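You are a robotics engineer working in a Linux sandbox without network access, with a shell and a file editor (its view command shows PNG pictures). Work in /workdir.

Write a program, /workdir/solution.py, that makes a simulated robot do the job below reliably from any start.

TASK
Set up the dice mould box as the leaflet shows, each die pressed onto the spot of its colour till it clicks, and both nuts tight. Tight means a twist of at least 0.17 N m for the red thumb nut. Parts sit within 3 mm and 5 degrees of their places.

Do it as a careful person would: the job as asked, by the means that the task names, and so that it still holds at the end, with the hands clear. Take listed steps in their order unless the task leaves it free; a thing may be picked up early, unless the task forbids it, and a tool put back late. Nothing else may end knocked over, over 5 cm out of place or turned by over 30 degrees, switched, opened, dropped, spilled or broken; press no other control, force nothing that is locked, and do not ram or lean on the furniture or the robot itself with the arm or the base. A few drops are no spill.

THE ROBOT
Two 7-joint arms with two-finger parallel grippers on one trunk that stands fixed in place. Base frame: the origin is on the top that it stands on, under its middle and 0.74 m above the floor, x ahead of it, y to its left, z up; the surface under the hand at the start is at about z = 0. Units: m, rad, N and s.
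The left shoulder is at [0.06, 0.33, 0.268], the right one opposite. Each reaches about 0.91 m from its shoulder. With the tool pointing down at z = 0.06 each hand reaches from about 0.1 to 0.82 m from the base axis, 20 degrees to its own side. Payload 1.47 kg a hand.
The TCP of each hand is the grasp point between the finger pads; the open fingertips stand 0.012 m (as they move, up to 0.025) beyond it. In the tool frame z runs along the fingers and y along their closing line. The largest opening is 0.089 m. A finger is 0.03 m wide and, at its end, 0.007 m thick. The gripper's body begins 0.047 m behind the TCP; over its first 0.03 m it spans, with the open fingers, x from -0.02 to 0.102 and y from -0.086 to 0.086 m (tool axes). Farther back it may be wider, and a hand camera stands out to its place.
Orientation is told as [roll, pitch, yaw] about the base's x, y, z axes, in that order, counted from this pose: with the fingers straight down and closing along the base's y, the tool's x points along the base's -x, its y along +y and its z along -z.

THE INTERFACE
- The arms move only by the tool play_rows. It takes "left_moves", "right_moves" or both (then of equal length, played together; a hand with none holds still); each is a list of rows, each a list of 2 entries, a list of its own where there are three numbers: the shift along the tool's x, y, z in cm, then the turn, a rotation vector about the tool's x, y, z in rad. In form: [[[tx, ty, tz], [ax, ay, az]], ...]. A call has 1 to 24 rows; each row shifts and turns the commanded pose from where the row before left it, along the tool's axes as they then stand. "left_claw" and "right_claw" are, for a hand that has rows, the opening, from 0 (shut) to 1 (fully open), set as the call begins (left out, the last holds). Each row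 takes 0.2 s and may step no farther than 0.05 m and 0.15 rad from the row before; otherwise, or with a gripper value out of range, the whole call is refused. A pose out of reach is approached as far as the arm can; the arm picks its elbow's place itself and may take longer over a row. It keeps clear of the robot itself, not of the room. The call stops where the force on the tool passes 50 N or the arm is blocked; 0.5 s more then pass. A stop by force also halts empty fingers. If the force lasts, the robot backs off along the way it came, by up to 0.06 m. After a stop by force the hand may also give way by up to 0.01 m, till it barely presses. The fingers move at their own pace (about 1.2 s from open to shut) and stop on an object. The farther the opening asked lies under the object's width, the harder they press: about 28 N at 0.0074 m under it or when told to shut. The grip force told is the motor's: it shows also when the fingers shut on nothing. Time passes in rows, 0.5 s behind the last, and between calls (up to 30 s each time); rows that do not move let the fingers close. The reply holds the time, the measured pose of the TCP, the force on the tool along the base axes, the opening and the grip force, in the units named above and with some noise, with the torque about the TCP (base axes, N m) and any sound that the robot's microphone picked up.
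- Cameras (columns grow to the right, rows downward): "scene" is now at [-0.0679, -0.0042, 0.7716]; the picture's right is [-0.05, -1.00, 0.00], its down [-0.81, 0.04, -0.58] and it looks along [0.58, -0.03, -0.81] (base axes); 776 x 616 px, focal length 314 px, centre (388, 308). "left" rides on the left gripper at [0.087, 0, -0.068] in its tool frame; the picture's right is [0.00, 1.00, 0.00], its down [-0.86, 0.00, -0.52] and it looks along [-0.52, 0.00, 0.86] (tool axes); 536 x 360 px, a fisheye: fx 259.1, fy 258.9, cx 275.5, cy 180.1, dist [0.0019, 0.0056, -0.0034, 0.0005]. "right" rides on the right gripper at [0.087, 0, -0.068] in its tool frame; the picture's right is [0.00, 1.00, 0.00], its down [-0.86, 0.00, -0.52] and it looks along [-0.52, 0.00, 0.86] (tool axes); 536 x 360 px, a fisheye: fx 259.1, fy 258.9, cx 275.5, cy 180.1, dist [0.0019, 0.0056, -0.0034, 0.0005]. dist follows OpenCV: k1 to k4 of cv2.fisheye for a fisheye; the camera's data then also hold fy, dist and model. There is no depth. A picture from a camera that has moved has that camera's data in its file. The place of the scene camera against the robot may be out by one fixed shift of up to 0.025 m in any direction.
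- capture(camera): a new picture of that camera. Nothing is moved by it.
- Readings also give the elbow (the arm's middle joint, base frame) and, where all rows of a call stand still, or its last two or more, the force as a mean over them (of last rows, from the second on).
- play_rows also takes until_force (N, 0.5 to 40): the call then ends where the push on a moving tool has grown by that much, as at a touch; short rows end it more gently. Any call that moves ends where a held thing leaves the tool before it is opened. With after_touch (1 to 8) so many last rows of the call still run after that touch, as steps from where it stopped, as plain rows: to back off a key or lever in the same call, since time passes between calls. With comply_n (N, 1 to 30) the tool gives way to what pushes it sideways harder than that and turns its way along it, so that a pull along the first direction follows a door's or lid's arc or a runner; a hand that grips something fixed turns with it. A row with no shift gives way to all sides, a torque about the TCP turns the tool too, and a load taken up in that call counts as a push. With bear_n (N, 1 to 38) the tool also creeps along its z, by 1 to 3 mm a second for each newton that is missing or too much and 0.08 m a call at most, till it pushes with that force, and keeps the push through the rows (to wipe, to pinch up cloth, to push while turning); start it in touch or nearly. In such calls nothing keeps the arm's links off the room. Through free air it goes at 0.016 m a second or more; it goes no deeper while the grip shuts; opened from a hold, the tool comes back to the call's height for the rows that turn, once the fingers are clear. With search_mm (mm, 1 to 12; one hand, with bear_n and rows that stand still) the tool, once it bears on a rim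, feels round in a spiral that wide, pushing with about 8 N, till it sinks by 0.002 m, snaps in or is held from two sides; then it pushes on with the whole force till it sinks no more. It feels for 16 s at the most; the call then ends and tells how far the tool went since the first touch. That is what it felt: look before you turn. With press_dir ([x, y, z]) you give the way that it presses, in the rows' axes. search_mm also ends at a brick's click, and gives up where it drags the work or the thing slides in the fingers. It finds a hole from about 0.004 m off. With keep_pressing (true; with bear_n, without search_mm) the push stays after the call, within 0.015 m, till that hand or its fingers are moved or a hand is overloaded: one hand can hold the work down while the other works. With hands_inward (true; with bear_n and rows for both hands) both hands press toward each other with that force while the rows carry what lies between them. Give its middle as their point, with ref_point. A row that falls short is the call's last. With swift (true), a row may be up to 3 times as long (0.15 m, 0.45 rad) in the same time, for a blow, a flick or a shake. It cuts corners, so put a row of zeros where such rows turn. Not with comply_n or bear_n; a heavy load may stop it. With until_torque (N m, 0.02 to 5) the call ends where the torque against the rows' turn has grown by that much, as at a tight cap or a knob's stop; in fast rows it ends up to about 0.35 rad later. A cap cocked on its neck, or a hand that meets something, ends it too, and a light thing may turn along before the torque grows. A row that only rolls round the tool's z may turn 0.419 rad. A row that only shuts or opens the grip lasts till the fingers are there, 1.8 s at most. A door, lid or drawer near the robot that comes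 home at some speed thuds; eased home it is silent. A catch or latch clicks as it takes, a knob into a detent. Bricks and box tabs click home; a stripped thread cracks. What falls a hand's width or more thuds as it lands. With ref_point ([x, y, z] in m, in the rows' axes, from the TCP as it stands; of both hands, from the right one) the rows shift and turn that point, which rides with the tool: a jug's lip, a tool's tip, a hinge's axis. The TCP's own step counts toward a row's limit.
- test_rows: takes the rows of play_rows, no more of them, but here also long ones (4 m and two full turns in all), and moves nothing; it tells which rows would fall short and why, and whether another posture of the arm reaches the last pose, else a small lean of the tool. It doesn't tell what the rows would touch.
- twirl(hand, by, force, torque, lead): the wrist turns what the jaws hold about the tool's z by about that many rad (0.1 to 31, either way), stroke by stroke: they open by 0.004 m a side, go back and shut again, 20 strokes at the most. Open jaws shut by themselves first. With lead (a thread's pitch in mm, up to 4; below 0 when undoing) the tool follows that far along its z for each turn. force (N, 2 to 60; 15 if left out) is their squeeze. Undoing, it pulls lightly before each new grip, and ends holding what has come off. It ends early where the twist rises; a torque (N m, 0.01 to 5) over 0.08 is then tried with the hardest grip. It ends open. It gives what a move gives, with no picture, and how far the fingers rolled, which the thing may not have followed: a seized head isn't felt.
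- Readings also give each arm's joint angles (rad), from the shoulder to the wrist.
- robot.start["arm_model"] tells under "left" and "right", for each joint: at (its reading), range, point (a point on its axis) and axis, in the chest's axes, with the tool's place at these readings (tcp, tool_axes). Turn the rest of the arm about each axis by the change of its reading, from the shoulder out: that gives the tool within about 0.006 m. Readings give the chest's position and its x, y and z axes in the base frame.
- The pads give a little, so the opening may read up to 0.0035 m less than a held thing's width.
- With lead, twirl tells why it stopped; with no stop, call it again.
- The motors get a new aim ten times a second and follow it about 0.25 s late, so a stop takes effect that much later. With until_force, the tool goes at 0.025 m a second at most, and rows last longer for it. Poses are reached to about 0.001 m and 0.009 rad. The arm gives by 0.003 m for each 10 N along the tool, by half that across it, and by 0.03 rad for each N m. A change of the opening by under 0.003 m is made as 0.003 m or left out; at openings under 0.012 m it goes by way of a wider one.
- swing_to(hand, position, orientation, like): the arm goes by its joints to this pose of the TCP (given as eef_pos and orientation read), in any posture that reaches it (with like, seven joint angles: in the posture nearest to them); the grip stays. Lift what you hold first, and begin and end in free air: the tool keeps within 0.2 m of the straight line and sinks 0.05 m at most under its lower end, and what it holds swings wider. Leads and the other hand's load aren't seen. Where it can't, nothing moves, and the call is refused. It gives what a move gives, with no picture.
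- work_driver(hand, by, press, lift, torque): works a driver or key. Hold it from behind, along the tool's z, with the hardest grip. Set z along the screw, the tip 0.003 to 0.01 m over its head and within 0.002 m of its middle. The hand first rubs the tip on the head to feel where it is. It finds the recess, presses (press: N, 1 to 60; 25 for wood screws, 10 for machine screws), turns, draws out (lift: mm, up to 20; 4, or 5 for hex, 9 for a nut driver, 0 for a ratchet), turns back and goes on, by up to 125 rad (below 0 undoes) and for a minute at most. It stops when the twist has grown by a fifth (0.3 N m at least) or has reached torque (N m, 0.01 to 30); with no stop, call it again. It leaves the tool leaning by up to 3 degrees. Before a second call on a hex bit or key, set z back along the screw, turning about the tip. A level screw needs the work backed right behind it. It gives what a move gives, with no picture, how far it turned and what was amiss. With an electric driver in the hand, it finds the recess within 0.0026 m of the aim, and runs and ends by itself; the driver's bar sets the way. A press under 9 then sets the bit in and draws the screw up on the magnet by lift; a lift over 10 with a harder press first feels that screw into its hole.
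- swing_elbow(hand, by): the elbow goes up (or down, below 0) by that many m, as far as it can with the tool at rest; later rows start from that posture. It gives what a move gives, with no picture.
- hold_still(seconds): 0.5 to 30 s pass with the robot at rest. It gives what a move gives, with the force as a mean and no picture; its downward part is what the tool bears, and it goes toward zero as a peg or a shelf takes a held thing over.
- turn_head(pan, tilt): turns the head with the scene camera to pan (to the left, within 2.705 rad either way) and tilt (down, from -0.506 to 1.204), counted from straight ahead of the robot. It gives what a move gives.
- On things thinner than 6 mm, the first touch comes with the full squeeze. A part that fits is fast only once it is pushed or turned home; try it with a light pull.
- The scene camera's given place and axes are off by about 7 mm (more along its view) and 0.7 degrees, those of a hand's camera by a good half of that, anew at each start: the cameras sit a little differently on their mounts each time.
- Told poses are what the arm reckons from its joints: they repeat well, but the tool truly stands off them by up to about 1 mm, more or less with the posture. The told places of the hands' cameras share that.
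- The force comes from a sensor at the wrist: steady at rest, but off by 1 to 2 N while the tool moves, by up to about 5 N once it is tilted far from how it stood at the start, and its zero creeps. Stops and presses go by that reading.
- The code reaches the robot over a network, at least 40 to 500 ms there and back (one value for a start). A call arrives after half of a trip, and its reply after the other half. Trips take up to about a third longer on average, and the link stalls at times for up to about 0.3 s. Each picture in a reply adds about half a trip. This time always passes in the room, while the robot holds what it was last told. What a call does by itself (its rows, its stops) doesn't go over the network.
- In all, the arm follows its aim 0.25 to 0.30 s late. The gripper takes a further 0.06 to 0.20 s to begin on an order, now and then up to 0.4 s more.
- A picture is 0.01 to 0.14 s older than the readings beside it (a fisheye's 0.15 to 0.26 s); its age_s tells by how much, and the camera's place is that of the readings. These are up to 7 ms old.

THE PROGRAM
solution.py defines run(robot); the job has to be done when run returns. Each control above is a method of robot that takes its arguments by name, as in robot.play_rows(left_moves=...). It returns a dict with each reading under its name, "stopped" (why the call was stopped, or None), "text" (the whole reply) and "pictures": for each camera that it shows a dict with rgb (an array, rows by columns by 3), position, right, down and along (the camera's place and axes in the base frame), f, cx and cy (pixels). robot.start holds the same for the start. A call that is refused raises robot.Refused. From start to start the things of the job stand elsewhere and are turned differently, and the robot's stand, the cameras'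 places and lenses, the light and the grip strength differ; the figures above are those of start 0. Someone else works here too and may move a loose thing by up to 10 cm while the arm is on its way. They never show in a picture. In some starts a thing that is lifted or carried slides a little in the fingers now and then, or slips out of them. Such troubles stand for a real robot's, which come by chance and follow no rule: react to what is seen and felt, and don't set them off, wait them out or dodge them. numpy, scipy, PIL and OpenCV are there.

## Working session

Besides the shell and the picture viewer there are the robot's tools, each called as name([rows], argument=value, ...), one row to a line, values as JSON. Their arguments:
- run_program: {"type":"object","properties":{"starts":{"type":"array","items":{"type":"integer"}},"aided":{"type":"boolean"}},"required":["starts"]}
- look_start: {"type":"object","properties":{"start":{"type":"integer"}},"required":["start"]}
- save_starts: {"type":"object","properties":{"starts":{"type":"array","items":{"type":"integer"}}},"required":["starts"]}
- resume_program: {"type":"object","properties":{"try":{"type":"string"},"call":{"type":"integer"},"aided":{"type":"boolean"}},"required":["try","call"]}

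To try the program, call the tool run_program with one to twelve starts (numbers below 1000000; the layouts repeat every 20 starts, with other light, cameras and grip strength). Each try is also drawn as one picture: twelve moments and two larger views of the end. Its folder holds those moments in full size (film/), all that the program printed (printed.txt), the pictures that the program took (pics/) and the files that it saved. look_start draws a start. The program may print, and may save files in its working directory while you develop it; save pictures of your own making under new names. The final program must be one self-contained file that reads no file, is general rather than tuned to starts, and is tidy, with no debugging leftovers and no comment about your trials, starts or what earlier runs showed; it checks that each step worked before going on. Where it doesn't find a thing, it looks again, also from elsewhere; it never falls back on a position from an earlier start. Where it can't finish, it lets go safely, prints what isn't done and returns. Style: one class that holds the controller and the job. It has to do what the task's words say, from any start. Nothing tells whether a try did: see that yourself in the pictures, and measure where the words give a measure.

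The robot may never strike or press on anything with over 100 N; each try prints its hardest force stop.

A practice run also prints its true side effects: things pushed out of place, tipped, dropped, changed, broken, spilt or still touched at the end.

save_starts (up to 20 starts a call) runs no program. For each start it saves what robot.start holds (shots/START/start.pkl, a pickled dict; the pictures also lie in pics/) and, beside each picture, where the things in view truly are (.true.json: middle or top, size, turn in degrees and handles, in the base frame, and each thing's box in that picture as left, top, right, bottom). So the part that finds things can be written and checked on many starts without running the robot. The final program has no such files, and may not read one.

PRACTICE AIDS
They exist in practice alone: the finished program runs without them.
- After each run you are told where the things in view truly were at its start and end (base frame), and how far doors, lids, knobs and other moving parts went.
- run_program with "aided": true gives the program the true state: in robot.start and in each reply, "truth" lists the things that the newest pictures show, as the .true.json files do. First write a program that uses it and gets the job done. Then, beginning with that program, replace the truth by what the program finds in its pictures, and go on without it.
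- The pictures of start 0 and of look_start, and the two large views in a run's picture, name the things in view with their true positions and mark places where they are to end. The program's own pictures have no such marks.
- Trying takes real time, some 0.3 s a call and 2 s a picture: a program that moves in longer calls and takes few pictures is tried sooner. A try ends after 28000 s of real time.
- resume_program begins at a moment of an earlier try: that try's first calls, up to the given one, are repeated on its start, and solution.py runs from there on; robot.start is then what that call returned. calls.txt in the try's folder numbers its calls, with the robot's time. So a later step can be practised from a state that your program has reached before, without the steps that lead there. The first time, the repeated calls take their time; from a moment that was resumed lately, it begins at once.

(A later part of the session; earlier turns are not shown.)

```bash
cd /workdir/dev; cat ctl.py
```

```text
class MouldBoxJob:
    """The controller and the job. A step that goes wrong raises RuntimeError and is tried again."""

    def __init__(self, robot):
        self.robot, self.now = robot, robot.start
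        self.arms = {hand: self.describe_arm(hand) for hand in HANDS}
        self.steps = [[Bag(kind=kind, pose=flat_pose(x * MM, y * MM, np.radians(yaw), z * MM), filled=None)
                       for kind, x, y, z, yaw in step] for step in STEPS]
        self.seats = [seat for step in self.steps for seat in step]
        self.base = self.leaflet = self.rack = self.free_table = None
        self.loose, self.misses, self.postures, self.clicks, self.tight = [], [], {}, 0, False

    def describe_arm(self, hand):
        model = {k: np.array(v, float) for k, v in self.now["arm_model"][hand].items()}
        chest = pose(self.now["chest position"], np.array(self.now["chest axes"]).T)
        return Bag(zero=model["at"], limits=model["range"], points=carry(chest, model["point"]),
                   axes=model["axis"] @ chest[:3, :3].T, tool=chest @ pose(model["tcp"], model["tool_axes"].T),
                   aim=self.tool(hand), opening=FULL_OPEN, load=None, eye=np.zeros(7), gain=None)

    # ------------------------------------------------------------------ readings

    def tool(self, hand):
        rot = Rotation.from_euler("xyz", self.now[hand + "_orientation"]).as_matrix() @ DOWN
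        return pose(self.now[hand + "_eef_pos"], rot)

    def joints(self, hand):
        return np.array(self.now[hand + "_joint angles"])

    def width(self, hand):
        return self.now[hand + "_grip_width"]

    def force(self, hand):
        return np.array(self.now.get(hand + "_mean force", self.now[hand + "_wrist_force"]))

    # ------------------------------------------------------------------ kinematics

    def forward(self, hand, q):
        """Tool pose at these joint angles, with each joint's point and axis."""
        arm = self.arms[hand]
        rot, shift, points, axes = np.eye(3), np.zeros(3), [], []
        for point, axis, angle in zip(arm.points, arm.axes, q - arm.zero):
            points.append(rot @ point + shift)
            axes.append(rot @ axis)
            rot = rot @ turn(axis * angle)
            shift = points[-1] - rot @ point
        return pose(shift, rot) @ arm.tool, np.array(points), np.array(axes)

    def posture(self, hand, target):
        """Joint angles, elbow up, that reach a tool pose with the forearm clear of the leaflet; else None."""
        key = hand, (np.round(target, 4) + 0.0).tobytes()
        if key not in self.postures:
            self.postures[key] = self.solve(hand, target)
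        q, forearm = self.postures[key]
        if q is not None and self.leaflet is not None:
            local = np.c_[carry(inv(self.leaflet), forearm) / MM, np.ones(len(forearm))]
            if (local @ STAND.faces[0].T).max(1).min() < 60:
                return None
        return q

    def solve(self, hand, target):
        """Joint angles for a tool pose, with room to spare at each joint, and points along the forearm."""
        arm = self.arms[hand]
        wrist = target[:3, 3] - WRIST * target[:3, 2] - arm.points[0]
        if not 0.1 < norm(wrist) < 0.73:
            return None, None
        q = np.array([heading(wrist) * np.sign(arm.axes[0, 2]), 0.2, 0, 1.7, 0, 1.3, 0])
        tool, _, axes = self.forward(hand, q)
        twist = tool[:3, :3].T @ target[:3, :3]
        q[6] = np.arctan2(twist[1, 0] - twist[0, 1], twist[0, 0] + twist[1, 1]) * np.sign(axes[6] @ tool[:3, 2])
        free = [0, 1, 3, 4, 5, 6]
        for _ in range(25):
            tool, points, axes = self.forward(hand, q)
            error = np.r_[target[:3, 3] - tool[:3, 3], 0.3 * cv2.Rodrigues(target[:3, :3] @ tool[:3, :3].T)[0][:, 0]]
            if norm(error) < 3e-4:
                q[6] = wrap(q[6])
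                inside = (q > arm.limits[:, 0] + 0.12).all() and (q < arm.limits[:, 1] - 0.12).all()
                return q if inside and q[3] > 0.5 and q[5] > 0.15 else None, np.linspace(points[3], points[5], 8)
            jac = np.c_[np.cross(axes, tool[:3, 3] - points), 0.3 * axes][free].T
            step = jac.T @ np.linalg.solve(jac @ jac.T + 1e-4 * np.eye(6), error)
            q[free] += step / max(1, abs(step).max() / 0.5)
        return None, None

    # ------------------------------------------------------------------ clearance

    def seated(self, but=None):
        """The parts on the base, as (shape, pose) pairs."""
        return [(PARTS[seat.kind].shape, self.base @ seat.filled) for seat in self.seats
                if seat.filled is not None and seat is not but]

    def obstacles(self, but=None):
        """Points on all that a hand must not touch, but for one loose part or seat."""
        things = [(PARTS[thing.kind].shape, thing.pose) for thing in self.loose if thing is not but]
        if self.base is not None:
            things += [(PLATE, self.base), (RODS, self.base)] + self.seated(but)
        if self.leaflet is not None:
            things += [(LEAFLET, self.leaflet @ pose([8 * MM, 0, 5 * MM])), (STAND, self.leaflet)]
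        if self.rack is not None:
            things.append((RACK, self.rack))
        columns = [(arm.points[0] * [1, 1, 0], 0.07, 0.34) for arm in self.arms.values()] + [(np.array([-0.02, 0, 0]), 0.05, 0.7)]
        return np.vstack([carry(at, shape.cloud) for shape, at in things]
                         + [foot + ring(radius, z) for foot, radius, top in columns for z in np.arange(0, top, 0.02)])

    @staticmethod
    def hand_cloud(opening):
        return np.vstack([grid(*[np.linspace(a, b, int((b - a) / (0.005 if k < 6 else 0.016)) + 2) for a, b in limits.reshape(3, 2)])
                          for k, limits in enumerate(gripper_boxes(opening))])

    @staticmethod
    def clearance(tool, opening, points, load=None):
        """Room between a hand, with what it carries, and some points or the table."""
        boxes = gripper_boxes(opening)
        if load is not None:
            held = carry(load.hold, PARTS[load.kind].shape.points)
            boxes = np.vstack([boxes, np.c_[held.min(0), held.max(0)].ravel()])
        lowest = tool[2, 3] + np.minimum(boxes[4:, 0::2] * tool[2, :3], boxes[4:, 1::2] * tool[2, :3]).sum(1).min()
        return min(box_gap(boxes, carry(inv(tool), points)), lowest)

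    def strain(self, hand, tool, opening, points, room=5 * MM, load=None):
        """How awkward it is for a hand to come to a pose along its fingers; infinite if it cannot."""
        q = self.posture(hand, tool)
        if q is None or self.posture(hand, backed(tool, 0.06)) is None:
            return np.inf
        gap = self.clearance(tool, opening, points, load)
        return (0.2 * abs(q[6]) + 3 * max(abs(q[6]) - 2.4, 0) + 4 * max(0.8 - q[3], 0)
                + 30 * max(0.18 - backed(tool, WRIST)[2, 3], 0) + 1.5 * max(1 - gap / room, 0) + 2 * max(-gap / MM, 0))

    # ------------------------------------------------------------------ motion

    def call(self, control, **arguments):
        """Works one of the robot's controls and takes its readings; gives the reason if it stopped early."""
        try:
            self.now = getattr(self.robot, control)(**arguments)
        except self.robot.Refused as refusal:
            raise RuntimeError(f"{control} was refused: {refusal}") from None
        self.clicks += any(sound in str(self.now.get("heard")) for sound in ("snap", "click"))
        stop = self.now["stopped"] or ""
        for hand, arm in self.arms.items():
            if "left the tool" in stop and hand + " hand" in stop:
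                arm.load = None
        return stop

    def play(self, hand, poses, opening=None, **options):
        """Plays one row for each pose; tells whether a touch that was asked for ended them."""
        arm = self.arms[hand]
        if opening is not None:
            arm.opening = opening
            options[hand + "_claw"] = float(np.clip(opening / FULL_OPEN, 0, 1))
        for first in range(0, len(poses), 24):
            rows, aim = [], arm.aim
            for target in poses[first:first + 24]:
                step, aim = inv(aim) @ target, target
                rows.append([(step[:3, 3] * 100).tolist(), turn_vec(step[:3, :3]).tolist()])
            stop = self.call("play_rows", **{hand + "_moves": rows}, **options)
            shift, angle = apart(self.tool(hand), aim)
            astray = (shift > 2.5 * MM or angle > 0.03) and norm(self.force(hand)) < 3
            arm.aim = self.tool(hand) if stop or astray else aim
            if stop and ("left the tool" in stop or not ("as was asked" in stop or "search_mm" in options)):
                raise RuntimeError(stop)
            if stop:
                return True
        return False

    @staticmethod
    def line(start, end, step=0.035):
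        """Poses along the straight way, eased at both ends."""
        rot, shift = turn_vec(start[:3, :3].T @ end[:3, :3]), end[:3, 3] - start[:3, 3]
        count = int(np.ceil(1.25 * max(norm(shift) / step, norm(rot) / 0.13, 1e-3)))
        return [pose(start[:3, 3] + s * shift, start[:3, :3] @ turn(s * rot)) for s in eased(count)]

    def move(self, hand, target, step=0.035, **options):
        return self.play(hand, self.line(self.arms[hand].aim, target, step), **options)

    def lift(self, hand, by, step=0.035, **options):
        return self.move(hand, raised(self.arms[hand].aim, by), step, **options)

    def grip(self, hand, opening):
        self.play(hand, [self.arms[hand].aim], opening)

    def trim(self, hand, target, within=0.35 * MM):
        """Nudges the aim till the measured pose is at the target."""
        for _ in range(4):
            tool, aim = self.tool(hand), self.arms[hand].aim
            off, rot = target[:3, 3] - tool[:3, 3], turn_vec(target[:3, :3] @ tool[:3, :3].T)
            if norm(off * [1, 1, 0.4]) < within and norm(rot) < 0.008:
                break
            self.move(hand, pose(aim[:3, 3] + 0.8 * off, turn(0.6 * rot) @ aim[:3, :3]))

    def swing(self, hand, target):
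        """Goes by the joints to a pose in free air, into the usual posture."""
        orientation = Rotation.from_matrix(target[:3, :3] @ DOWN).as_euler("xyz")
        stop = self.call("swing_to", hand=hand, position=target[:3, 3].tolist(),
                         orientation=orientation.tolist(), like=self.posture(hand, target).tolist())
        self.arms[hand].aim = self.tool(hand) if stop else target
        if stop:
            raise RuntimeError(stop)

    def sweep(self, hand, start, end, q0, q1, bulge, step):
        """Poses along a bowed line, turned the way that the joints go from q0 to q1."""
        ends = [turn_vec(self.forward(hand, q)[0][:3, :3].T @ at[:3, :3]) for q, at in ((q0, start), (q1, end))]

        def at(s):
            rot = self.forward(hand, q0 + s * (q1 - q0))[0][:3, :3] @ turn((1 - s) * ends[0] + s * ends[1])
            return pose(start[:3, 3] + s * (end[:3, 3] - start[:3, 3]) + 4 * s * (1 - s) * bulge, rot)

        probe = [at(s) for s in np.linspace(0, 1, 9)]
        rate = 8 * np.max([apart(a, b) for a, b in zip(probe, probe[1:])], 0)
        return [at(s) for s in eased(int(np.ceil(1.25 * max(rate[0] / step, rate[1] / 0.14, 1e-3))))]

    def travel(self, hand, target, opening=None):
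        """Goes to a pose by the lowest way that clears everything."""
        arm, other = self.arms[hand], OTHER[hand]
        start, q0, q1 = arm.aim, self.posture(hand, arm.aim), self.posture(hand, target)
        if q1 is None:
            raise RuntimeError("a pose is out of reach")
        if q0 is None or abs(q0[6] - self.joints(hand)[6]) > 2.5:
            q0 = self.joints(hand)
        points = np.vstack([self.obstacles(), carry(self.tool(other), self.hand_cloud(self.width(other)))])
        wide = max(self.width(hand), opening or 0)
        across = unit(np.cross(UP, target[:3, 3] - start[:3, 3]))
        heights = (0.07, 0.1, 0.12, 0.14, 0.17, 0.2, 0.25, 0.33, 0.38)
        ways = sorted(itertools.product(heights, (0, 0.06, -0.06, 0.13, -0.13, 0.22, -0.22)), key=lambda w: w[0] + 0.6 * abs(w[1]))
        best = (-np.inf, None)
        for height, bulge in ways:
            a, b = (raised(at, max(height - at[2, 3], 0)) for at in (start, target))
            path = self.sweep(hand, a, b, q0, q1, bulge * across, 0.04 if arm.load else 0.047)
            gap = min(self.clearance(at, wide, points, arm.load) for at in [a] + path)
            if gap > best[0] and all(self.posture(hand, at) is not None for at in path[1:-1:2]):
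                best = (gap, self.line(start, a)[:None if a[2, 3] > start[2, 3] else 0] + path
                        + self.line(b, target)[:None if b[2, 3] > target[2, 3] else 0])
                if gap > 14 * MM:
                    break
        if best[0] < 2 * MM:
            raise RuntimeError("no clear way to go")
        self.play(hand, best[1], opening)

    def station(self, hand, radius, outward, z, tilt=0.0):
        """A tool pose by its distance and bearing from the shoulder; tilt leans the camera's view outward."""
        shoulder = flat_pose(*self.arms[hand].points[0, :2], SIDE[hand] * np.radians(outward))
        return shoulder @ pose([radius, 0, z], turn(-LEFT * np.radians(tilt))) @ tool_down([0, 0, 0], np.pi)

    def park(self, hand):
        """Takes a hand out of the other's way and sets its elbow right."""
        target = self.station(hand, 0.32, 40, 0.34)
        if apart(self.arms[hand].aim, target)[0] > 0.01:
            self.travel(hand, target)
        if abs(self.joints(hand) - self.posture(hand, target)).max() > 0.45:
            self.swing(hand, target)
```

```bash
cd /workdir/dev; cat see.py
```

```text
    # ------------------------------------------------------------------ looking

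    def look(self, hand):
        """A picture from a hand, balanced in colour, with the hand itself blanked out."""
        arm = self.arms[hand]
        data = self.robot.capture(camera=hand)["pictures"][hand]
        rgb = data["rgb"].astype(np.float32) / 255
        if arm.gain is None:
            hue, sat, val = np.moveaxis(cv2.cvtColor(rgb, cv2.COLOR_RGB2HSV), -1, 0)
            wood = rgb[(hue > 20) & (hue < 65) & (sat > 0.17) & (sat < 0.6) & (val > 0.3)]
            tint = np.median(wood / wood[:, 1:2], 0) if len(wood) > 3000 else WOOD
            arm.gain = np.clip(WOOD / tint, 0.9, 1.1).astype(np.float32)
        rgb *= arm.gain
        rows, columns = np.indices(rgb.shape[:2])
        clear = (np.hypot(columns - data["cx"], rows - data["cy"]) < 1.02 * data["f"]) & (rows < data["cy"] + 0.43 * data["f"])
        cam = self.mounted(Bag(
            hand=hand, rgb=rgb, hsv=cv2.cvtColor(rgb, cv2.COLOR_RGB2HSV), masks={}, dist=np.array(data["dist"]),
            told=pose(data["position"], np.array([data["right"], data["down"], data["along"]]).T),
            lens=np.array([data["f"], data["fy"]]), centre=np.array([data["cx"], data["cy"]]),
            tool=self.tool(hand), opening=self.width(hand), frame=np.pad(clear[4:-4, 4:-4], 4).astype(np.float32)))
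        return self.without_fingers(cam)

    def mounted(self, cam, eye=None):
        """The picture with its camera's mount corrected by a shift, a turn and a zoom."""
        eye = self.arms[cam.hand].eye if eye is None else eye
        return Bag(**{**vars(cam), "pose": cam.told @ pose(eye[:3], turn(eye[3:6])), "focal": cam.lens * (1 + eye[6]), "levels": {}})

    def without_fingers(self, cam):
        corners = np.vstack([box(*finger) for finger in gripper_boxes(cam.opening)[:4]])
        cam.clear = cam.frame
        margin = 1 if self.arms[cam.hand].eye.any() else 22
        return hiding(cam, [(Bag(cloud=corners, patches=np.arange(32).reshape(4, 8)), cam.tool)], margin)

    def look_from(self, hand, view):
        self.travel(hand, view, 0.0)
        return self.look(hand)

    def find_leaflet(self, cams):
        """The leaflet is a leaning white sheet with teal pictures, with bare table before it."""
        sheet = grid((15, 60, 130, 200, 270), np.linspace(-195, 195, 9), (0,))[:, :2] @ SHEET * MM
        pictures = grid((30, 45, 60), np.linspace(-170, 170, 18), (0,))[:, :2] @ SHEET * MM
        before = grid((12,), np.linspace(-190, 190, 12), (0,)) * MM
        beside = grid((15, 60), (-228, 228), (0,))[:, :2] @ SHEET * MM
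        probes = [("white", 0.5, sheet), ("table", -1, sheet), ("teal", 1.5, pictures), ("table", 1, before), ("table", 0.4, beside)]
        found = find_pattern(lambda colour, z: evidence(cams, colour, z), probes, np.radians(np.arange(0, 360, 3)))[0]
        self.leaflet = found.pose if found.score > 1.2 else None

    def find_base(self, cams):
        """The base is told by its pattern of coloured spots on a white plate."""
        top = BASE_TOP * MM
        probes = [(colour, 1 / 7, [[x * MM, y * MM, top]] + ring(6 * MM, 0, 3)) for colour, (x, y) in SPOTS.items()]
        probes.append(("white", 0.3, grid((-110, 110), (-55, -25, 25, 55), (BASE_TOP,)) * MM))
        found = find_pattern(lambda colour, z: evidence(cams, colour, z), probes, np.radians(np.arange(0, 360, 4)))[0]
        self.base = found.pose if found.score > 0.6 else self.base

    def find_rack(self, cams):
        """The rack is a white slab with teal walls in it."""
        cams = [hiding(cam, [(PLATE, self.base)] + [(LEAFLET, self.leaflet)] * (self.leaflet is not None)) for cam in cams]
        probes = [("white", 1, grid(np.linspace(-127, 127, 7), (-38, 0, 38), (14,)) * MM),
                  ("white", -0.4, grid(np.linspace(-120, 120, 7), (-54, 54), (14,)) * MM),
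                  ("white", -0.2, grid((-143, 143), (-30, 0, 30), (14,)) * MM),
                  ("glass", 1, grid(np.linspace(-100, 100, 11), (-28, 28), (36,)) * MM)]
        found = find_pattern(lambda colour, z: evidence(cams, colour, z), probes, np.radians(np.arange(0, 180, 2)))[0]
        self.rack = found.pose if found.score > 0.6 else None

    def views_of(self, hand, point, wanted):
        """Reachable, clear camera poses at a point, for each wanted (yaw, height, offset, tilt)."""
        toward = (point - self.arms[hand].points[0]) * [1, 1, 0]
        points = self.obstacles()
        for yaw, height, offset, tilt in wanted:
            view = tool_down(point + UP * height, heading(toward) + np.pi + yaw) @ pose([*offset, 0], turn([*tilt, 0]))
            for short, higher in sorted(itertools.product(np.arange(0, 0.13, 0.02), np.arange(0, 0.1, 0.03)), key=sum):
                at = pose(UP * higher - unit(toward) * short) @ view
                if self.posture(hand, at) is not None and self.clearance(at, 0.03, points) > 0.02:
                    yield at
                    break

    def calibrate(self, hand):
        """Finds the camera's true mount, and the base, from several views of the spots."""
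        wanted = [(0, 0.2, (0, 0), (0, 0)), (-0.8, 0.15, (-0.03, 0.03), (0.25, 0)), (-1.7, 0.13, (-0.02, -0.02), (0, 0)),
                  (0, 0.12, (-0.03, 0), (0, 0.25)), (0.8, 0.15, (-0.03, -0.03), (-0.25, 0)), (1.7, 0.13, (-0.02, 0.02), (0, 0))]
        spots, cams, views = list(SPOT_SHAPES.values()), [], []
        for view in self.views_of(hand, self.base[:3, 3], wanted):
            self.travel(hand, view, 0.06)
            cam = self.look(hand)
            shift = np.median([slide(cam, spot, self.base, 30)[1] for spot in spots], 0)
            found = fit([cam], spots, pose(shift) @ self.base, (8, 8, 8, 0.02, 0.02, 0.08), reaches=(9, 6, 4, 3, 2))
            if found.score > 0.5 and found.seen > 0.4:
                cams.append(cam)
                views.append(Bag(**{key: np.vstack([getattr(p, key) for p in found.pairs]) for key in ("place", "normal", "edge")}))
        if len(cams) < 3:
            raise RuntimeError("the spots of the base cannot be seen well")

        def base(x):
            return self.base @ flat_pose(x[7], x[8], x[9], x[10])

        def residual(x):
            sway = x[11:].reshape(-1, 3)
            return np.concatenate([misfit(self.mounted(cam, x[:7]), pose(s) @ base(x), v) for cam, v, s in zip(cams, views, sway)])

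        spread = np.r_[[0.01] * 3, [0.02] * 3, 0.005, 0.03, 0.03, 0.1, 0.4 * MM, [0.25 * MM] * 3 * len(cams)]
        x = np.zeros(len(spread))
        for scale in (20, 5, 1.5, 0.8):
            x = settle(residual, x, spread, scale)
        self.arms[hand].eye = x[:7]
        self.base = base(x * (np.arange(len(x)) != 10))
        return [self.without_fingers(self.mounted(cam)) for cam in cams]

    def probes_of(self, rest):
        """Points in and round a resting part, to look for it in the maps."""
        skin = carry(rest.pose, rest.look.points)
        levels = np.arange(0.006, 0.07, 0.006)
        levels = levels[(levels > skin[:, 2].min()) & (levels < skin[:, 2].max())]
        levels = levels if len(levels) else [skin[:, 2].mean()]
        points = grid(*[np.arange(-n, n + 1) * 2 * MM for n in (abs(skin[:, :2]).max(0) / 2 / MM).astype(int) + 7], levels)
        local = np.c_[carry(inv(rest.pose), points) / MM, np.ones(len(points))]
        depth = np.min([(local @ faces.T).max(1) for faces in rest.look.faces], 0)
        inside, outside = points[depth < max(depth.min() + 0.1, -1.5)], points[(depth > 6) & (depth < 11)]
        choose = np.random.default_rng(0).permutation
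        ends = outside[abs(outside[:, 1]) <= abs(inside[:, 1]).max()]
        return [(rest.look.colour, weight, choose(some)[:40]) for weight, some in ((1, inside), (-0.6, outside), (-0.4, ends))]

    def fit_resting(self, cams, kind, rests, near, yaws, reach):
        """The best fit of a part that rests near a place, out of some ways of lying and some yaws."""
        tries = []
        for rest, yaw in itertools.product(rests, yaws):
            spot = near @ flat_pose(0, 0, yaw)
            slid = [slide(cam, rest.look, spot @ rest.pose, reach) for cam in cams]
            tries.append((sum(score for score, _ in slid), rest, pose(np.median([shift for _, shift in slid], 0)) @ spot))
        fits = []
        for _, rest, spot in sorted(tries, key=lambda t: -t[0])[:4]:
            axes = pose(carry(spot @ rest.pose, PARTS[kind].middle), spot[:3, :3])
            found = fit(cams, [rest.look], spot @ rest.pose, rest.spread, axes, (5, 3, 2, 2))
            fits.append(Bag(kind=kind, pose=found.pose, score=found.score, rests=rests))
        return max(fits, key=lambda f: f.score)

    @staticmethod
    def closest(cams, points, count=3):
        """The pictures that show some points best."""
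        def worth(cam):
            return sample(cam.clear, project(cam, points)).mean() ** 2 / norm(points.mean(0) - cam.pose[:3, 3])
        return sorted(cams, key=worth, reverse=True)[:count]

    def needed(self, kind):
        return sum(seat.kind == kind and seat.filled is None for seat in self.seats)

    def take_stock(self, cams):
        """Finds the loose parts in some pictures; tells whether all that are still needed were seen well."""
        fixed = [(LEAFLET, self.leaflet)] * (self.leaflet is not None)
        fixed += self.seated() + [(shape, self.base) for shape in SPOT_SHAPES.values()]
        views, self.loose = [hiding(cam, fixed, 3) for cam in cams], []
        for kind, part in PARTS.items():
            if not self.needed(kind):
                continue
            maps, found = {}, []

            def level(colour, z):
                return maps[z] if z in maps else maps.setdefault(z, evidence(views, colour, z))

            for rests in part.rests:
                for peak in find_pattern(level, self.probes_of(rests[0]), rests[0].yaws, self.needed(kind) + 2):
                    if peak.score > 0.15:
                        near = self.closest(views, carry(peak.pose @ rests[0].pose, rests[0].look.points))
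                        thing = self.fit_resting(near, kind, rests, peak.pose, (0, np.pi)[:1 + (len(rests) > 1)], 2)
                        found.append(Bag(**vars(thing), peak=peak.score))
            mine = []
            for thing in sorted(found, key=lambda t: -t.score - 0.5 * t.peak):
                cloud = carry(thing.pose, part.shape.cloud)
                bounds = np.c_[part.shape.points.min(0), part.shape.points.max(0)].reshape(1, 6)
                wanted = len(mine) < self.needed(kind) + (thing.score > 0.4 and "wall" not in kind)
                if wanted and all(box_gap(bounds, carry(inv(t.pose), cloud)) > 0 for t in mine):
                    mine.append(thing)
            self.loose += mine
            views = [hiding(cam, [(part.shape, t.pose) for t in mine if t.score > 0.3], 1) for cam in views]
        bare = np.min([evidence([hiding(cam, fixed[:1]) for cam in cams], "table", z) for z in (0.0, 0.012)], 0) > 0.7
        self.free_table = cv2.distanceTransform(np.pad(bare[1:-1, 1:-1], 1).astype(np.uint8), cv2.DIST_L2, 5) * CELL
        return all(sum(t.kind == kind and t.score > 0.3 for t in self.loose) == self.needed(kind) for kind in PARTS)

    def tour(self, stations):
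        """Pictures of the table from both hands."""
        cams = []
        for hand in HANDS:
            self.park(OTHER[hand])
            for view in (self.station(hand, *station) for station in stations):
                if self.posture(hand, view) is not None:
                    cams.append(self.look_from(hand, view))
            self.park(hand)
        return cams

    def refit_base(self, cams, spread=2.0):
        """Corrects the base's pose by what shows of it; tells whether it was seen where it was thought to be."""
        frame = next(seat for seat in self.seats if seat.kind == "frame")
        covers = self.seated(frame) + [(PARTS[arm.load.kind].shape, self.tool(hand) @ arm.load.hold)
                                       for hand, arm in self.arms.items() if arm.load]
        if frame.filled is None:
            marks, at = [PLATE, *SPOT_SHAPES.values()], np.eye(4)
        else:
            marks, at, covers = [PARTS["frame"].shape], frame.filled, [c for c in covers if c[0].colour == "red"]
        found = fit([hiding(cam, covers) for cam in cams], marks, self.base @ at, (spread, spread, 0, 0, 0, spread / 100),
                    reaches=(9, 6, 3, 2))
        if found.score > 0.3:
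            self.base = found.pose @ inv(at)
        return found.score > 0.3

    def survey(self, kind, cams=None):
        """Finds the base and the loose parts afresh, and looks from elsewhere if no part of a kind shows."""
        cams = cams or self.tour(STATIONS)
        for stations in (MORE_STATIONS, None):
            if not self.refit_base(self.closest(cams, carry(self.base, PLATE.points)), 4):
                self.find_base(cams)
                self.refit_base(self.closest(cams, carry(self.base, PLATE.points)), 6)
            self.find_rack(cams)
            self.take_stock(cams)
            if stations is None or self.things(kind) or not self.needed(kind):
                break
            cams = cams + self.tour(stations)

    def things(self, kind):
        return [thing for thing in self.loose if thing.kind == kind and thing.score > 0.2]

    def alone(self, cam, kind, thing=None):
        """The picture without the things that might be taken for a part of a kind."""
        colour = PARTS[kind].shape.colour
        alike = (colour, "teal", "green", "blue") if colour == "glass" else (colour, "glass") if colour == "teal" else (colour,)
        known = [(PARTS[t.kind].shape, t.pose) for t in self.loose if t is not thing and t.score > 0.2]
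        known += self.seated() + [(spot, self.base) for spot in SPOT_SHAPES.values()]
        return hiding(cam, [(shape, at) for shape, at in known if shape.colour in alike])

    def inspect(self, hand, thing):
        """Finds a loose part's pose anew from close by."""
        cam = self.alone(self.look(hand), thing.kind, thing)
        near = pose(carry(thing.pose, PARTS[thing.kind].middle) * [1, 1, 0])
        vars(thing).update(vars(self.fit_resting([cam], thing.kind, thing.rests, near, thing.rests[0].yaws, 12)))
        if thing.score < 0.35:
            raise RuntimeError(f"the {thing.kind} part is not where it was")

    def refit_load(self, hand, cams):
        """Finds how a part sits in the fingers, where it may have slid."""
        load, tool = self.arms[hand].load, self.tool(hand)
        if self.width(hand) < 0.6 * load.width:
            self.arms[hand].load = None
            raise RuntimeError(f"the {load.kind} part has slipped out")
        firm = load.kind not in SPOTS
        spread = (1.5, 0.2, 1.5, 0.005, 0.03, 0.005) if firm else (1.5, 0.7, 1.5, 0.03, 0.06, 0.05)
        found = fit([self.alone(cam, load.kind) for cam in cams], [PARTS[load.kind].shape], tool @ load.hold, spread,
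                    tool @ pose(UP * 0.017))
        if found.score > 0.25:
            load.hold = inv(tool) @ found.pose
        return found
```

```bash
cd /workdir/dev; cat job.py
```

```text
    # ------------------------------------------------------------------ choosing

    @staticmethod
    def grasps(thing):
        """Ways to take a part: a grip that is ready for its seat if it stands upright, and pinches from above."""
        part = PARTS[thing.kind]
        at = max((thing.pose @ flip for flip in part.flips), key=lambda at: at[2, 2])
        upright, pinches, ways = bool(at[2, 2] > 0.8), part.pinches, []
        if upright:
            ways = [Bag(kind=thing.kind, tool=at @ grip, hold=inv(grip), width=part.width, ready=True, upright=True, cost=0)
                    for grip in part.grips]
            pinches = [(carry(grip, UP * (finger_tip(part.width) - 8 * MM)), grip[:3, 1], part.width, 4) for grip in part.grips]
        floor, rot = carry(at, part.shape.points)[:, 2].min(), at[:3, :3]
        for (point, across, width, cost), sign, lean in itertools.product(pinches, (1, -1)[:2 - upright], (0.3, -0.3, 0)[:3 - upright]):
            line = sign * (rot @ across if across is not None else unit(np.cross(rot[:, 2], UP + 0.01 * rot[:, 0])))
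            if abs(line[2]) < 0.6:
                along = turn(line * lean) @ unit(line * line[2] - UP)
                tool = pose(carry(at, point), np.c_[np.cross(line, along), line, along])
                tips = carry(tool, grid((-15 * MM, 15 * MM), (-width / 2 - 0.012, width / 2 + 0.012), (0,)))
                depth = min(8 * MM, (tips[:, 2].min() - floor - MM) / -along[2])
                tool = backed(tool, finger_tip(width) - depth)
                behind = carry(inv(tool) @ at, part.middle)[0] < -2 * MM
                if depth > min(0.15 * width, carry(at, point)[2] - floor - 1.5 * MM):
                    ways.append(Bag(kind=thing.kind, tool=tool, hold=inv(tool) @ at, width=width, ready=False,
                                    upright=upright, cost=cost + 2 * abs(lean) + 0.8 * behind))
        return ways

    def seating(self, hand, seat, hold, points):
        """The easiest of a part's like poses in its seat for a hand that holds it so."""
        part = PARTS[seat.kind]
        costs = [self.strain(hand, self.base @ seat.pose @ spin @ inv(hold), part.width + 6 * MM, points) for spin in part.spins]
        return Bag(cost=min(costs), goal=seat.pose @ part.spins[np.argmin(costs)])

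    def choose(self, seat, things, hands):
        """The easiest way for one of some hands to fetch one of some parts for a seat."""
        grips, everything, ways = PARTS[seat.kind].grips, self.obstacles(), []
        reach = {(hand, k): min(self.seating(hand, seat, inv(grip), everything).cost, 6)
                 for hand in HANDS for k, grip in enumerate(grips if seat.kind == "frame" else grips[:1])}
        for thing in things:
            points = self.obstacles(thing)
            for (k, way), hand, play in itertools.product(enumerate(self.grasps(thing)), hands, (16, 8)):
                onward = reach.get((hand, k), reach[hand, 0]) if way.ready else 3 + reach[OTHER[hand], 0]
                shift, angle = apart(self.tool(hand), way.tool)
                cost = way.cost + onward + 0.5 * (play < 16) + shift + 0.25 * angle + 2 * max(0.4 - thing.score, 0)
                cost += self.strain(hand, way.tool, way.width + play * MM, points)
                cost += sum(0.6 + (apart(tool, way.tool)[1] < 0.2) for tool in self.misses if apart(tool, way.tool)[0] < 0.02)
                ways.append(Bag(**{**vars(way), "cost": cost}, thing=thing, hand=hand, opening=way.width + play * MM))
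        best = min(ways, key=lambda way: way.cost, default=None)
        if best is None or best.cost > 30:
            raise RuntimeError(f"no {seat.kind} part is in reach")
        return best

    def room_at(self, x, y):
        """How far the table is bare round a point."""
        return self.free_table[abs(MAP_X - x).argmin(), abs(MAP_Y - y).argmin()]

    def plan_meeting(self, giver):
        """Where a hand offers its load, and the other's grip on it; None if the hands would clash."""
        taker, load = OTHER[giver], self.arms[giver].load
        part, points = PARTS[load.kind], self.obstacles()
        clouds = [self.hand_cloud(load.width + extra) for extra in (0, 12 * MM)]
        gaps = np.array([[box_gap(gripper_boxes(part.width + 12 * MM), carry(inv(load.hold @ flip @ grip), np.vstack(clouds)))
                          for grip in part.grips] for flip in part.flips])
        flip, gaps = part.flips[gaps.max(1).argmax()], gaps[gaps.max(1).argmax()]
        grips = [(grip, 1.5 * max(1 - gap / (4 * MM), 0)) for grip, gap in zip(part.grips, gaps) if gap > 0.3 * MM]
        if not grips:
            return None
        facing = (load.hold @ flip @ part.grips[0])[:3, 2]
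        across = unit(UP - facing)
        side = unit(np.cross(UP + facing - 0.05 * AHEAD, across))
        here, middle = self.tool(giver)[:3, 3], carry(load.hold, part.middle)
        places = [(norm(here[:2] - (x, y)) + 25 * max(0.07 - self.room_at(x, y), 0), x, y)
                  for x in np.arange(0.24, 0.66, 0.05) for y in np.arange(-0.45, 0.46, 0.05)]
        options = sorted((cost + 9 * z + 0.6 * abs(yaw) + 0.7 * abs(roll), x, y, z, yaw, roll) for cost, x, y in places
                         for z in (0.045, 0.075, 0.11, 0.17) for yaw in (0, 0.4, -0.4, 0.8, -0.8) for roll in (0, 0.4, -0.4, 1.57, -1.57))
        best, tried = Bag(cost=9), 0
        for cost, x, y, z, yaw, roll in options:
            if cost > best.cost - 0.9 or tried > (200 if best.cost < 9 else 3000):
                break
            rot = (turn(UP * (yaw - SIDE[giver] * np.pi / 2)) @ turn(AHEAD * (np.pi + roll))
                   @ np.array([across, side, np.cross(across, side)]))
            offer = pose((x, y, z) - rot @ middle, rot)
            second = offer @ load.hold @ flip
            if all(norm(tool[:3, 3] - 0.3 * tool[:3, 2] - self.arms[hand].points[0]) < 0.72
                   for hand, tool in ((giver, offer), (taker, second @ grips[0][0]))):
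                tried += 1
                cost += self.strain(giver, offer, load.width + 12 * MM, points, 20 * MM, load)
                for grip, squeeze in grips if cost < best.cost else ():
                    total = cost + squeeze + self.strain(taker, second @ grip, part.width + 12 * MM, points, 20 * MM)
                    if total < best.cost:
                        best = Bag(cost=total, offer=offer, flip=flip, grip=grip)
        return best if best.cost < 9 else None

    # ------------------------------------------------------------------ handling

    def approach(self, hand, tool):
        """Brings the open fingers round a part, and gives up if they meet anything on the way."""
        if self.move(hand, tool, 4 * MM, until_force=5):
            if apart(self.tool(hand), tool)[0] > 7 * MM:
                self.move(hand, backed(self.arms[hand].aim, 0.03))
                raise RuntimeError("the fingers met something")
            self.sink(hand, tool, 3)
            self.move(hand, backed(self.arms[hand].aim, MM))

    def sink(self, hand, target, force, step=1.5 * MM):
        """Goes slowly towards a pose till a touch; tells whether there was one."""
        start = self.arms[hand].aim
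        count = int(apart(start, target)[0] / step) + 1
        poses = [pose(point, target[:3, :3]) for point in np.linspace(start[:3, 3], target[:3, 3], count + 1)[1:]]
        return self.play(hand, poses, until_force=force)

    def take(self, hand, way):
        """Shuts the fingers on a part and notes how it sits in them."""
        opening = self.arms[hand].opening
        self.grip(hand, 0)
        if not 0.6 * way.width < self.width(hand) < way.width + 3.5 * MM:
            self.let_go(hand, opening)
            raise RuntimeError(f"the fingers did not get the {way.kind} part")
        off = inv(self.tool(hand)) @ way.tool
        hold = pose(off[:3, 3] * [1, 0, 1], turn(turn_vec(off[:3, :3]) * LEFT)) @ way.hold
        self.arms[hand].load = Bag(kind=way.kind, hold=hold, width=self.width(hand), ready=way.ready,
                                   upright=way.upright, taken=way.tool)

    def let_go(self, hand, opening, back=0.05):
        self.arms[hand].load = None
        self.grip(hand, opening)
        self.move(hand, backed(self.arms[hand].aim, back), 0.02)

    def fetch(self, seat):
        """Picks up a part for a seat; gives the hand that holds it. A grasp that fails is avoided later."""
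        way = self.choose(seat, self.things(seat.kind), HANDS)
        hand, thing = way.hand, way.thing
        self.park(OTHER[hand])
        try:
            for _ in range(3):
                view = backed(way.tool, 0.05)
                self.travel(hand, view, way.opening)
                self.inspect(hand, thing)
                way = self.choose(seat, [thing], [hand])
                shift, angle = apart(view, backed(way.tool, 0.05))
                if shift < 10 * MM and angle < 0.4:
                    break
            self.move(hand, backed(way.tool, 0.04), opening=way.opening)
            self.approach(hand, way.tool)
            self.take(hand, way)
        except RuntimeError:
            self.misses.append(way.tool)
            raise
        self.loose = [other for other in self.loose if other is not thing]
        return hand

    def hand_over(self, giver, meeting):
        """Passes a part to the other hand, which takes it ready for its seat."""
        taker, load = OTHER[giver], self.arms[giver].load
        part = PARTS[load.kind]

        def target():
            return self.tool(giver) @ load.hold @ meeting.flip @ meeting.grip

        self.travel(giver, meeting.offer)
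        cams = [self.look(giver)]
        self.refit_load(giver, cams)
        self.travel(taker, backed(target(), 0.06), part.width + 12 * MM)
        self.move(taker, backed(target(), 0.035))
        self.refit_load(giver, cams + [self.look(taker)])
        self.move(taker, backed(target(), 0.025))
        self.trim(taker, backed(target(), 0.025), 0.6 * MM)
        self.approach(taker, self.arms[taker].aim @ pose(UP * 0.025))
        self.take(taker, Bag(kind=load.kind, tool=target(), hold=inv(meeting.grip), width=part.width, ready=True, upright=True))
        self.let_go(giver, load.width + 12 * MM)
        self.park(giver)

    def set_down(self, hand):
        """Puts a load on the bare table where both hands reach it; an upright wall or a nut on its rim is tipped over."""
        load = self.arms[hand].load
        part, points = PARTS[load.kind], self.obstacles()
        rot = load.hold[:3, :3].T if load.ready else load.taken[:3, :3]
        tipped = "wall" in load.kind if load.upright else load.kind == "nut"
        if tipped:
            rot = DOWN @ turn(AHEAD * 0.6 if load.upright else LEFT * 1.05 * np.sign(load.hold[0, 2]))
        held = carry(pose(rot=rot) @ load.hold, part.shape.points)
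        fingers = carry(pose(rot=rot), self.hand_cloud(load.width))
        middle = (held.min(0) + held.max(0)) / 2
        over = pose([-middle[0], -middle[1], -min(held[:, 2].min(), fingers[:, 2].min())], rot)
        room = norm((held - middle)[:, :2]).max() + 0.05
        spots = sorted((30 * max(room - self.room_at(x, y), 0) + norm(self.tool(hand)[:2, 3] - (x, y))
                        + sum(12 * max(norm(arm.points[0, :2] - (x, y)) - 0.6, 0) for arm in self.arms.values()), x, y)
                       for x in np.arange(0.1, 0.75, 0.025) for y in np.arange(-0.5, 0.5, 0.025) if self.room_at(x, y) > room - 0.04)
        options = [(cost, flat_pose(x, y, yaw)) for cost, x, y in spots[:40] for yaw in np.arange(8) * np.pi / 4]
        costs = [cost + self.strain(hand, spot @ over, load.width + 12 * MM, points, 15 * MM)
                 + 100 * max(0.03 - box_gap(np.c_[held.min(0), held.max(0)].reshape(1, 6) , carry(inv(spot @ pose(over[:3, 3])), points)), 0)
                 for cost, spot in options]
        if min(costs, default=np.inf) == np.inf:
            raise RuntimeError("there is no room to set a part down")
        spot = options[np.argmin(costs)][1]
        self.travel(hand, raised(spot @ over, 0.02))
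        self.sink(hand, raised(spot @ over, -3 * MM), 2.5)
        at = self.tool(hand) @ load.hold
        self.let_go(hand, load.width + 12 * MM)
        if tipped:
            return self.survey(load.kind)
        rests = min(part.rests, key=lambda rests: min(abs(rests[0].pose[2, 2] - (at @ flip)[2, 2]) for flip in part.flips))
        self.loose.append(Bag(kind=load.kind, pose=at, score=1, rests=rests))

    def press(self, hand, most):
        """Presses down step by step till a click or the most force, giving way sideways; tells whether it clicked."""
        arm, clicks, zero = self.arms[hand], self.clicks, self.force(hand)
        start = self.tool(hand)
        for _ in range(12):
            push = self.force(hand) - zero
            if self.clicks > clicks or push[2] > most - 2 or self.tool(hand)[2, 3] < start[2, 3] - 6 * MM:
                break
            self.play(hand, [pose([*(push[:2] / 7000), -min(2.2 * MM, (most - push[2]) / 3300)]) @ arm.aim] * 2)
        self.move(hand, self.tool(hand), 4 * MM)
        return self.clicks > clicks

    def feel_top(self, hand, at, top, opening=0.0):
        """Touches a seated part's top with the fingertips; gives how far it stands above where it should."""
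        tool = pose(carry(at, UP * (top + finger_tip(opening))), turn(UP * heading(self.tool(hand)[:3, 1] @ turn(UP * np.pi / 2))) @ DOWN)
        self.move(hand, raised(tool, 0.012), opening=opening)
        self.grip(hand, opening)
        touched = self.sink(hand, raised(tool, -5 * MM), 3)
        return self.tool(hand)[2, 3] - tool[2, 3] if touched else -np.inf

    def lower_in(self, hand, tool, entry):
        """Lowers a part into its seat, feeling for the mouth if it lands on the rim; tells whether it went in."""
        def height():
            return self.tool(hand)[2, 3] - tool[2, 3]

        clicks = self.clicks
        self.move(hand, raised(tool, entry + 4 * MM), 0.015)
        self.trim(hand, raised(tool, entry + 4 * MM))
        bottom = raised(self.arms[hand].aim, -entry - 4 * MM)
        touched = self.sink(hand, raised(bottom, max(entry - 8 * MM, -3 * MM)), 4)
        for _ in range(3):
            if not touched:
                here = self.arms[hand].aim
                self.sink(hand, raised(here, bottom[2, 3] - 3 * MM - here[2, 3]), 5, 2.5 * MM)
            if height() < 2.5 * MM or self.clicks > clicks:
                return True
            before = height()
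            self.play(hand, [self.arms[hand].aim] * 2, bear_n=8, search_mm=3)
            self.arms[hand].aim, touched = self.tool(hand), False
            if before - height() < MM:
                break
        return height() < 2.5 * MM or self.clicks > clicks

    def put_in(self, hand, seat):
        """Sets the load into its seat, and makes sure that it is home."""
        part, load = PARTS[seat.kind], self.arms[hand].load
        top, clicks = part.shape.points[:, 2].max(), self.clicks
        goal = self.seating(hand, seat, load.hold, self.obstacles()).goal
        hover = 0.045 if seat.kind in SPOTS else part.entry + 0.018
        self.travel(hand, raised(self.base @ goal @ inv(load.hold), hover))
        for attempt in range(3):
            cam = self.look(hand)
            if not self.refit_base([cam]):
                raise RuntimeError("the base is not where it was")
            self.refit_load(hand, [cam])
            if self.lower_in(hand, self.base @ goal @ inv(load.hold), part.entry):
                break
            self.move(hand, raised(self.base @ goal @ inv(load.hold), hover), 0.015)
        else:
            raise RuntimeError(f"the {seat.kind} part does not go into its seat")
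        if seat.kind in SPOTS and self.clicks == clicks:
            self.press(hand, 24)
        self.let_go(hand, max(load.width + 6 * MM, 12 * MM), 0.035)
        if seat.kind == "frame":
            self.lift(hand, 0.05)
            found = fit([self.look(hand)], [part.shape], self.base @ goal, (2, 2, 2, 0.03, 0.03, 0.03))
            home = found.score > 0.3 and norm(found.x[:3]) < 3 * MM and norm(found.x[3:]) < 0.04
        elif seat.kind in SPOTS:
            if self.clicks == clicks and abs(self.feel_top(hand, self.base @ goal, top)) < 5 * MM:
                self.press(hand, 42)
            home = self.clicks > clicks
        else:
            home = abs(self.feel_top(hand, self.base @ goal, top, 12 * MM * (seat.kind == "nut"))) < 2.5 * MM
        self.lift(hand, 0.03)
        if not home:
            raise RuntimeError(f"the {seat.kind} part is not home")
        seat.filled = goal

    def fill(self, seat):
        """Takes a part to a seat, or as near as a place on the table from where it can go on."""
        hand = self.fetch(seat)
        for passes in range(3):
            load = self.arms[hand].load
            if load.ready and self.seating(hand, seat, load.hold, self.obstacles()).cost < 12:
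                return self.put_in(hand, seat)
            meeting = passes < 2 and (not load.upright or "wall" in seat.kind) and self.plan_meeting(hand)
            if not meeting:
                return self.set_down(hand)
            self.hand_over(hand, meeting)
            hand = OTHER[hand]

    def turn_nut(self, seat, turns):
        """Turns a nut down by at most so many turns; gives the turns made and whether it came tight."""
        part, points = PARTS["nut"], self.obstacles(seat)
        hand, grip = min(itertools.product(HANDS, part.grips),
                         key=lambda way: self.strain(way[0], self.base @ seat.filled @ way[1], 0.04, points))
        self.park(OTHER[hand])
        self.travel(hand, raised(self.base @ seat.filled @ grip, 0.045), 0.04)
        found = fit([self.look(hand)], [part.shape], self.base @ seat.filled, (2, 2, 0.3, 0, 0, 0))
        if found.score < 0.25:
            seat.filled = None
            raise RuntimeError("a nut is not on its rod")
        self.move(hand, raised(found.pose @ grip, 0.015))
        self.trim(hand, raised(found.pose @ grip, 0.015))
        self.approach(hand, raised(self.arms[hand].aim, -0.015))
        made, stop = 0, ""
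        while turns - made > 0.05 and not stop:
            stop = self.call("twirl", hand=hand, by=min(turns - made, 3) * 2 * np.pi, force=15, torque=NUT_TORQUE, lead=THREAD_PITCH)
            made += max(self.now["fingers rolled"] / 2 / np.pi, 0 if stop else 0.1)
        self.arms[hand].aim = self.tool(hand)
        seat.filled = raised(seat.filled, -made * THREAD_PITCH * MM)
        self.let_go(hand, 0.04, 0.03)
        return made, "torque asked" in stop

    def tighten(self):
        """Runs one nut nearly down, so that the other cannot lever the frame up, then tightens them in turn."""
        first, second = self.steps[-1]
        if first.filled[2, 3] > first.pose[2, 3] - MM:
            self.turn_nut(first, THREAD_LENGTH / THREAD_PITCH - 1)
        firm = 0
        for seat in (second, first) * 3:
            made, tight = self.turn_nut(seat, 9)
            if not tight:
                raise RuntimeError("a nut does not come tight")
            firm = firm + 1 if made < 0.25 else 1
            if firm > 1 and seat is second or firm > 2:
                break
        self.tight = True

    # ------------------------------------------------------------------ the job

    def get_ready(self):
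        """Finds the base and the leaflet, and calibrates both cameras."""
        for hand in HANDS:
            self.lift(hand, 0.37 - self.tool(hand)[2, 3], opening=0.0)
        for hand in HANDS:
            self.swing(hand, self.station(hand, 0.32, 40, 0.34))
        cams = []
        for stations in (STATIONS, MORE_STATIONS):
            cams += self.tour(stations)
            self.find_leaflet(cams)
            self.find_base(cams)
            if self.base is not None and self.leaflet is not None:
                break
        if self.base is None:
            raise RuntimeError("the base cannot be found")
        for hand in HANDS:
            cams += self.calibrate(hand)
            self.park(hand)
        cams = [self.without_fingers(self.mounted(cam)) for cam in cams]
        self.find_leaflet(cams)
        self.survey(self.seats[0].kind, cams)

    def free_hands(self):
        """Sets down what the hands hold and parks them."""
        for hand, arm in self.arms.items():
            if arm.load and self.width(hand) < 0.6 * arm.load.width:
                arm.load = None
        for hand in sorted(HANDS, key=lambda hand: self.arms[hand].load is not None):
            arm = self.arms[hand]
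            arm.aim = self.tool(hand)
            if arm.aim[2, 3] < 0.2:
                self.move(hand, backed(arm.aim, 0.04), 0.015)
            if arm.load:
                self.set_down(hand)
            self.park(hand)

    def work(self):
        """Does the leaflet's steps in their order; after a setback it looks at everything afresh."""
        setbacks, troubled = 0, False
        while not self.tight and setbacks < MOST_SETBACKS:
            seat = next((seat for seat in self.seats if seat.filled is None), None)
            try:
                if self.free_table is None:
                    self.get_ready()
                elif troubled:
                    self.free_hands()
                    self.survey(seat.kind if seat else "nut")
                troubled = False
                self.fill(seat) if seat else self.tighten()
            except RuntimeError as setback:
                print("Setback:", setback)
                setbacks, troubled = setbacks + 1, True
        self.free_hands()
        missing = [seat.kind for seat in self.seats if seat.filled is None]
        print("Done." if self.tight else f"Not done: {', '.join(missing + ['tightening the nuts'])}.")


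def run(robot):
    MouldBoxJob(robot).work()
```

```bash
cd /workdir; cat tmp/lg.sh tmp/ev.sh; sh tmp/lg.sh 015_start5 84 125 200
```

```text
# usage: lg.sh run from to   (call numbers)
grep -v 'pic ' /workdir/runs/$1/log.txt | awk -v a=$2 -v b=$3 '$1>=a && $1<=b' | sed 's/play_ //; s/(.* hand): the force on the tool changed.* row.s line[^ ]*/TOUCH/; s/the force on the tool changed by as much as was asked; the commanded pose now.\{0,12\}/TOUCH/; s/stopped in//; s/it sank and bears again, or is held from two sides/SANK/; s/  */ /g' | cut -c1-${4:-150}
# usage: ev.sh run [pattern]
grep -v ' \. \|pic \|stock' /workdir/runs/$1/log.txt | grep "${2:-.}" | sed 's/  */ /g' | cut -c1-130
 84 157.4 . r 13 force=5 [ 592.5 -213.9 25.8] F [0.1 0.1 0.3] w33.9 
 85 158.7 . r 1 _claw=0 [ 592.6 -213.8 26.1] F [ 0.1 -0. 0.4] w18.0 
 85 158.7 meeting ('2.1', array([ 590. , -324.5, 43.7]), array([ 0. , 0.7, -0.7])) cpu 0.7
 85 158.7 hand_over right 
 86 164.2 . r 20 [ 590.5 -324.4 44.2] F [0.1 0.6 0.8] w18.0 
 87 164.2 load green 1 0.92 seen 0.60 [ 0.4 0.4 -0.1 -25. 18.5 -16.2] truth [-0.6 -0. 0. ]
 88 170.1 . l 23 _claw=0.38 [ 589.6 -243.4 108.5] F [-0.4 1.3 -0.8] w33.9 
 89 171.1 . l 1 [ 589.9 -260.5 89.9] F [-0.6 0.8 -1. ] w33.9 
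 90 171.1 load green 2 0.59 seen 0.75 [ -0.4 0.2 0.7 -6.6 -29.3 -4.3] truth [-0.5 -0.2 1.6]
 91 172.4 . l 1 [ 590.6 -265.1 82. ] F [-0.7 0.7 -0.2] w33.9 
 92 173.3 . l 1 [ 589. -266.1 79.7] F [-0.6 1.1 -0.6] w33.9 
 93 174.2 . l 1 [ 589.4 -264.9 79.2] F [-0.3 1.1 -0.8] w33.9 
 94 176.6 . l 8 force=5 [ 589.9 -282.3 61.9] F [-0.2 1.1 -0.8] w33.9 
 95 178.1 . l 1 _claw=0 [ 589.7 -282.6 62.3] F [-0.5 0.7 -0.2] w21.6 
 96 179.4 . r 1 _claw=0.34 [ 590.5 -324.7 43.6] F [0.5 1. 0.3] w29.7 
 97 180.9 . r 4 [ 590.2 -359.4 80.4] F [0.2 0.5 0.8] w29.7 
 98 186.5 . r 24 [ 311.4 -530.9 334.4] F [0.1 0.2 0.1] w29.7 
 99 187.4 . r 1 [ 305. -535.2 340.9] F [-0.3 0.1 0.2] w29.7 
 100 191.7 . swing r 0 [ 304.9 -535.7 339.8] F [0.2 0.1 0.2] w29.7 
 100 191.7 put_in left green
 101 194.5 . l 10 [579.6 -28.3 102.3] F [ 0.1 -0.4 0. ] w21.6 
 102 194.5 base True 0.67 [-0.9 1. -0. ] 3.5
 102 194.5 load green 1 0.70 seen 0.75 [-0.5 -0.2 -0.7 29.5 -0.2 -3.3] truth [ 0.4 -0.1 0.8]
 102 194.5 lower_in left 0.005
 103 196.5 . l 4 [579.5 -27.3 66.1] F [-0.1 0. 0. ] w21.6 
 104 197.4 . l 1 [578.2 -27.5 65.7] F [-0.1 0.1 -0.1] w21.6 
 105 198.3 . l 1 [579.5 -26.2 65.3] F [ 0. -0.1 0. ] w21.6 
 106 199.3 . l 1 [578.2 -26.2 66.6] F [ 0.1 -0.1 0.1] w21.6 
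 107 200.2 . l 1 [578.2 -27.3 65. ] F [-0.2 -0.1 0. ] w21.6 
 108 202.6 . l 9 force=4 [579. -27.3 57.7] F [0.8 0. 0.2] w21.6 row 8 (left hand): TOUCH
 108 202.6 lower_in -> True
 108 202.6 press left 24
 109 203.7 . l 2 [579.2 -27.8 57.7] F [0.5 0.6 2.9] w21.6 
 110 204.8 . l 2 [579.3 -27.8 57.6] F [-0.7 1.7 6. ] w21.6 
 111 205.9 . l 2 [579.4 -27.8 57.6] F [-2.5 3. 9.3] w21.6 
 112 207.0 . l 2 [579.6 -27.6 57.6] F [-2.6 2.8 12.6] w21.6 
 113 208.1 . l 2 [579.7 -27.6 57.6] F [-4.2 3.9 15.9] w21.6 
 114 209.2 . l 2 [579.7 -27.6 57.5] F [-3.7 3.3 18. ] w21.6 
 115 210.4 . l 2 [579.8 -27.7 57.4] F [-3.2 3.7 20.3] w21.6 
 116 211.6 . l 2 [579.9 -27.7 57.3] F [-3.4 3. 21.4] w21.6 
 117 212.7 . l 2 [579.8 -27.7 57.3] F [-2.8 2.9 22.4] w21.6 
 118 214.7 . l 6 [579.3 -27.7 57.7] F [0. 0.2 1.5] w21.6 
 118 214.7 press -> False
 119 216.0 . l 1 _claw=0.31 [579.2 -27.6 56.7] F [-0.2 0. 0.6] w27.3 
 120 217.3 . l 3 [579.7 -26.8 92.4] F [ 0.1 0.3 -0.2] w27.3 
 120 217.3 feel_top left 0.0375
 121 218.2 . l 1 _claw=0 [577.7 -26.6 88.2] F [-0.1 0.1 0.1] w0.0 
 122 219.2 . l 1 _claw=0 [578. -27.1 89. ] F [-0.1 -0. 0.2] w0.0 
 123 222.0 . l 12 force=3 [578.2 -27.2 76.5] F [-0.2 0. 0.5] w0.0 row 11 (left hand): TOUCH
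 123 222.0 feel_top -> -0.0004997747382352036
 123 222.0 press left 42
 124 223.2 . l 2 [578.6 -27.5 76.4] F [-0.6 0.6 2.8] w0.0 
 125 224.3 . l 2 [578.9 -27.7 75.9] F [-0.8 0.8 5.5] w0.0 
```

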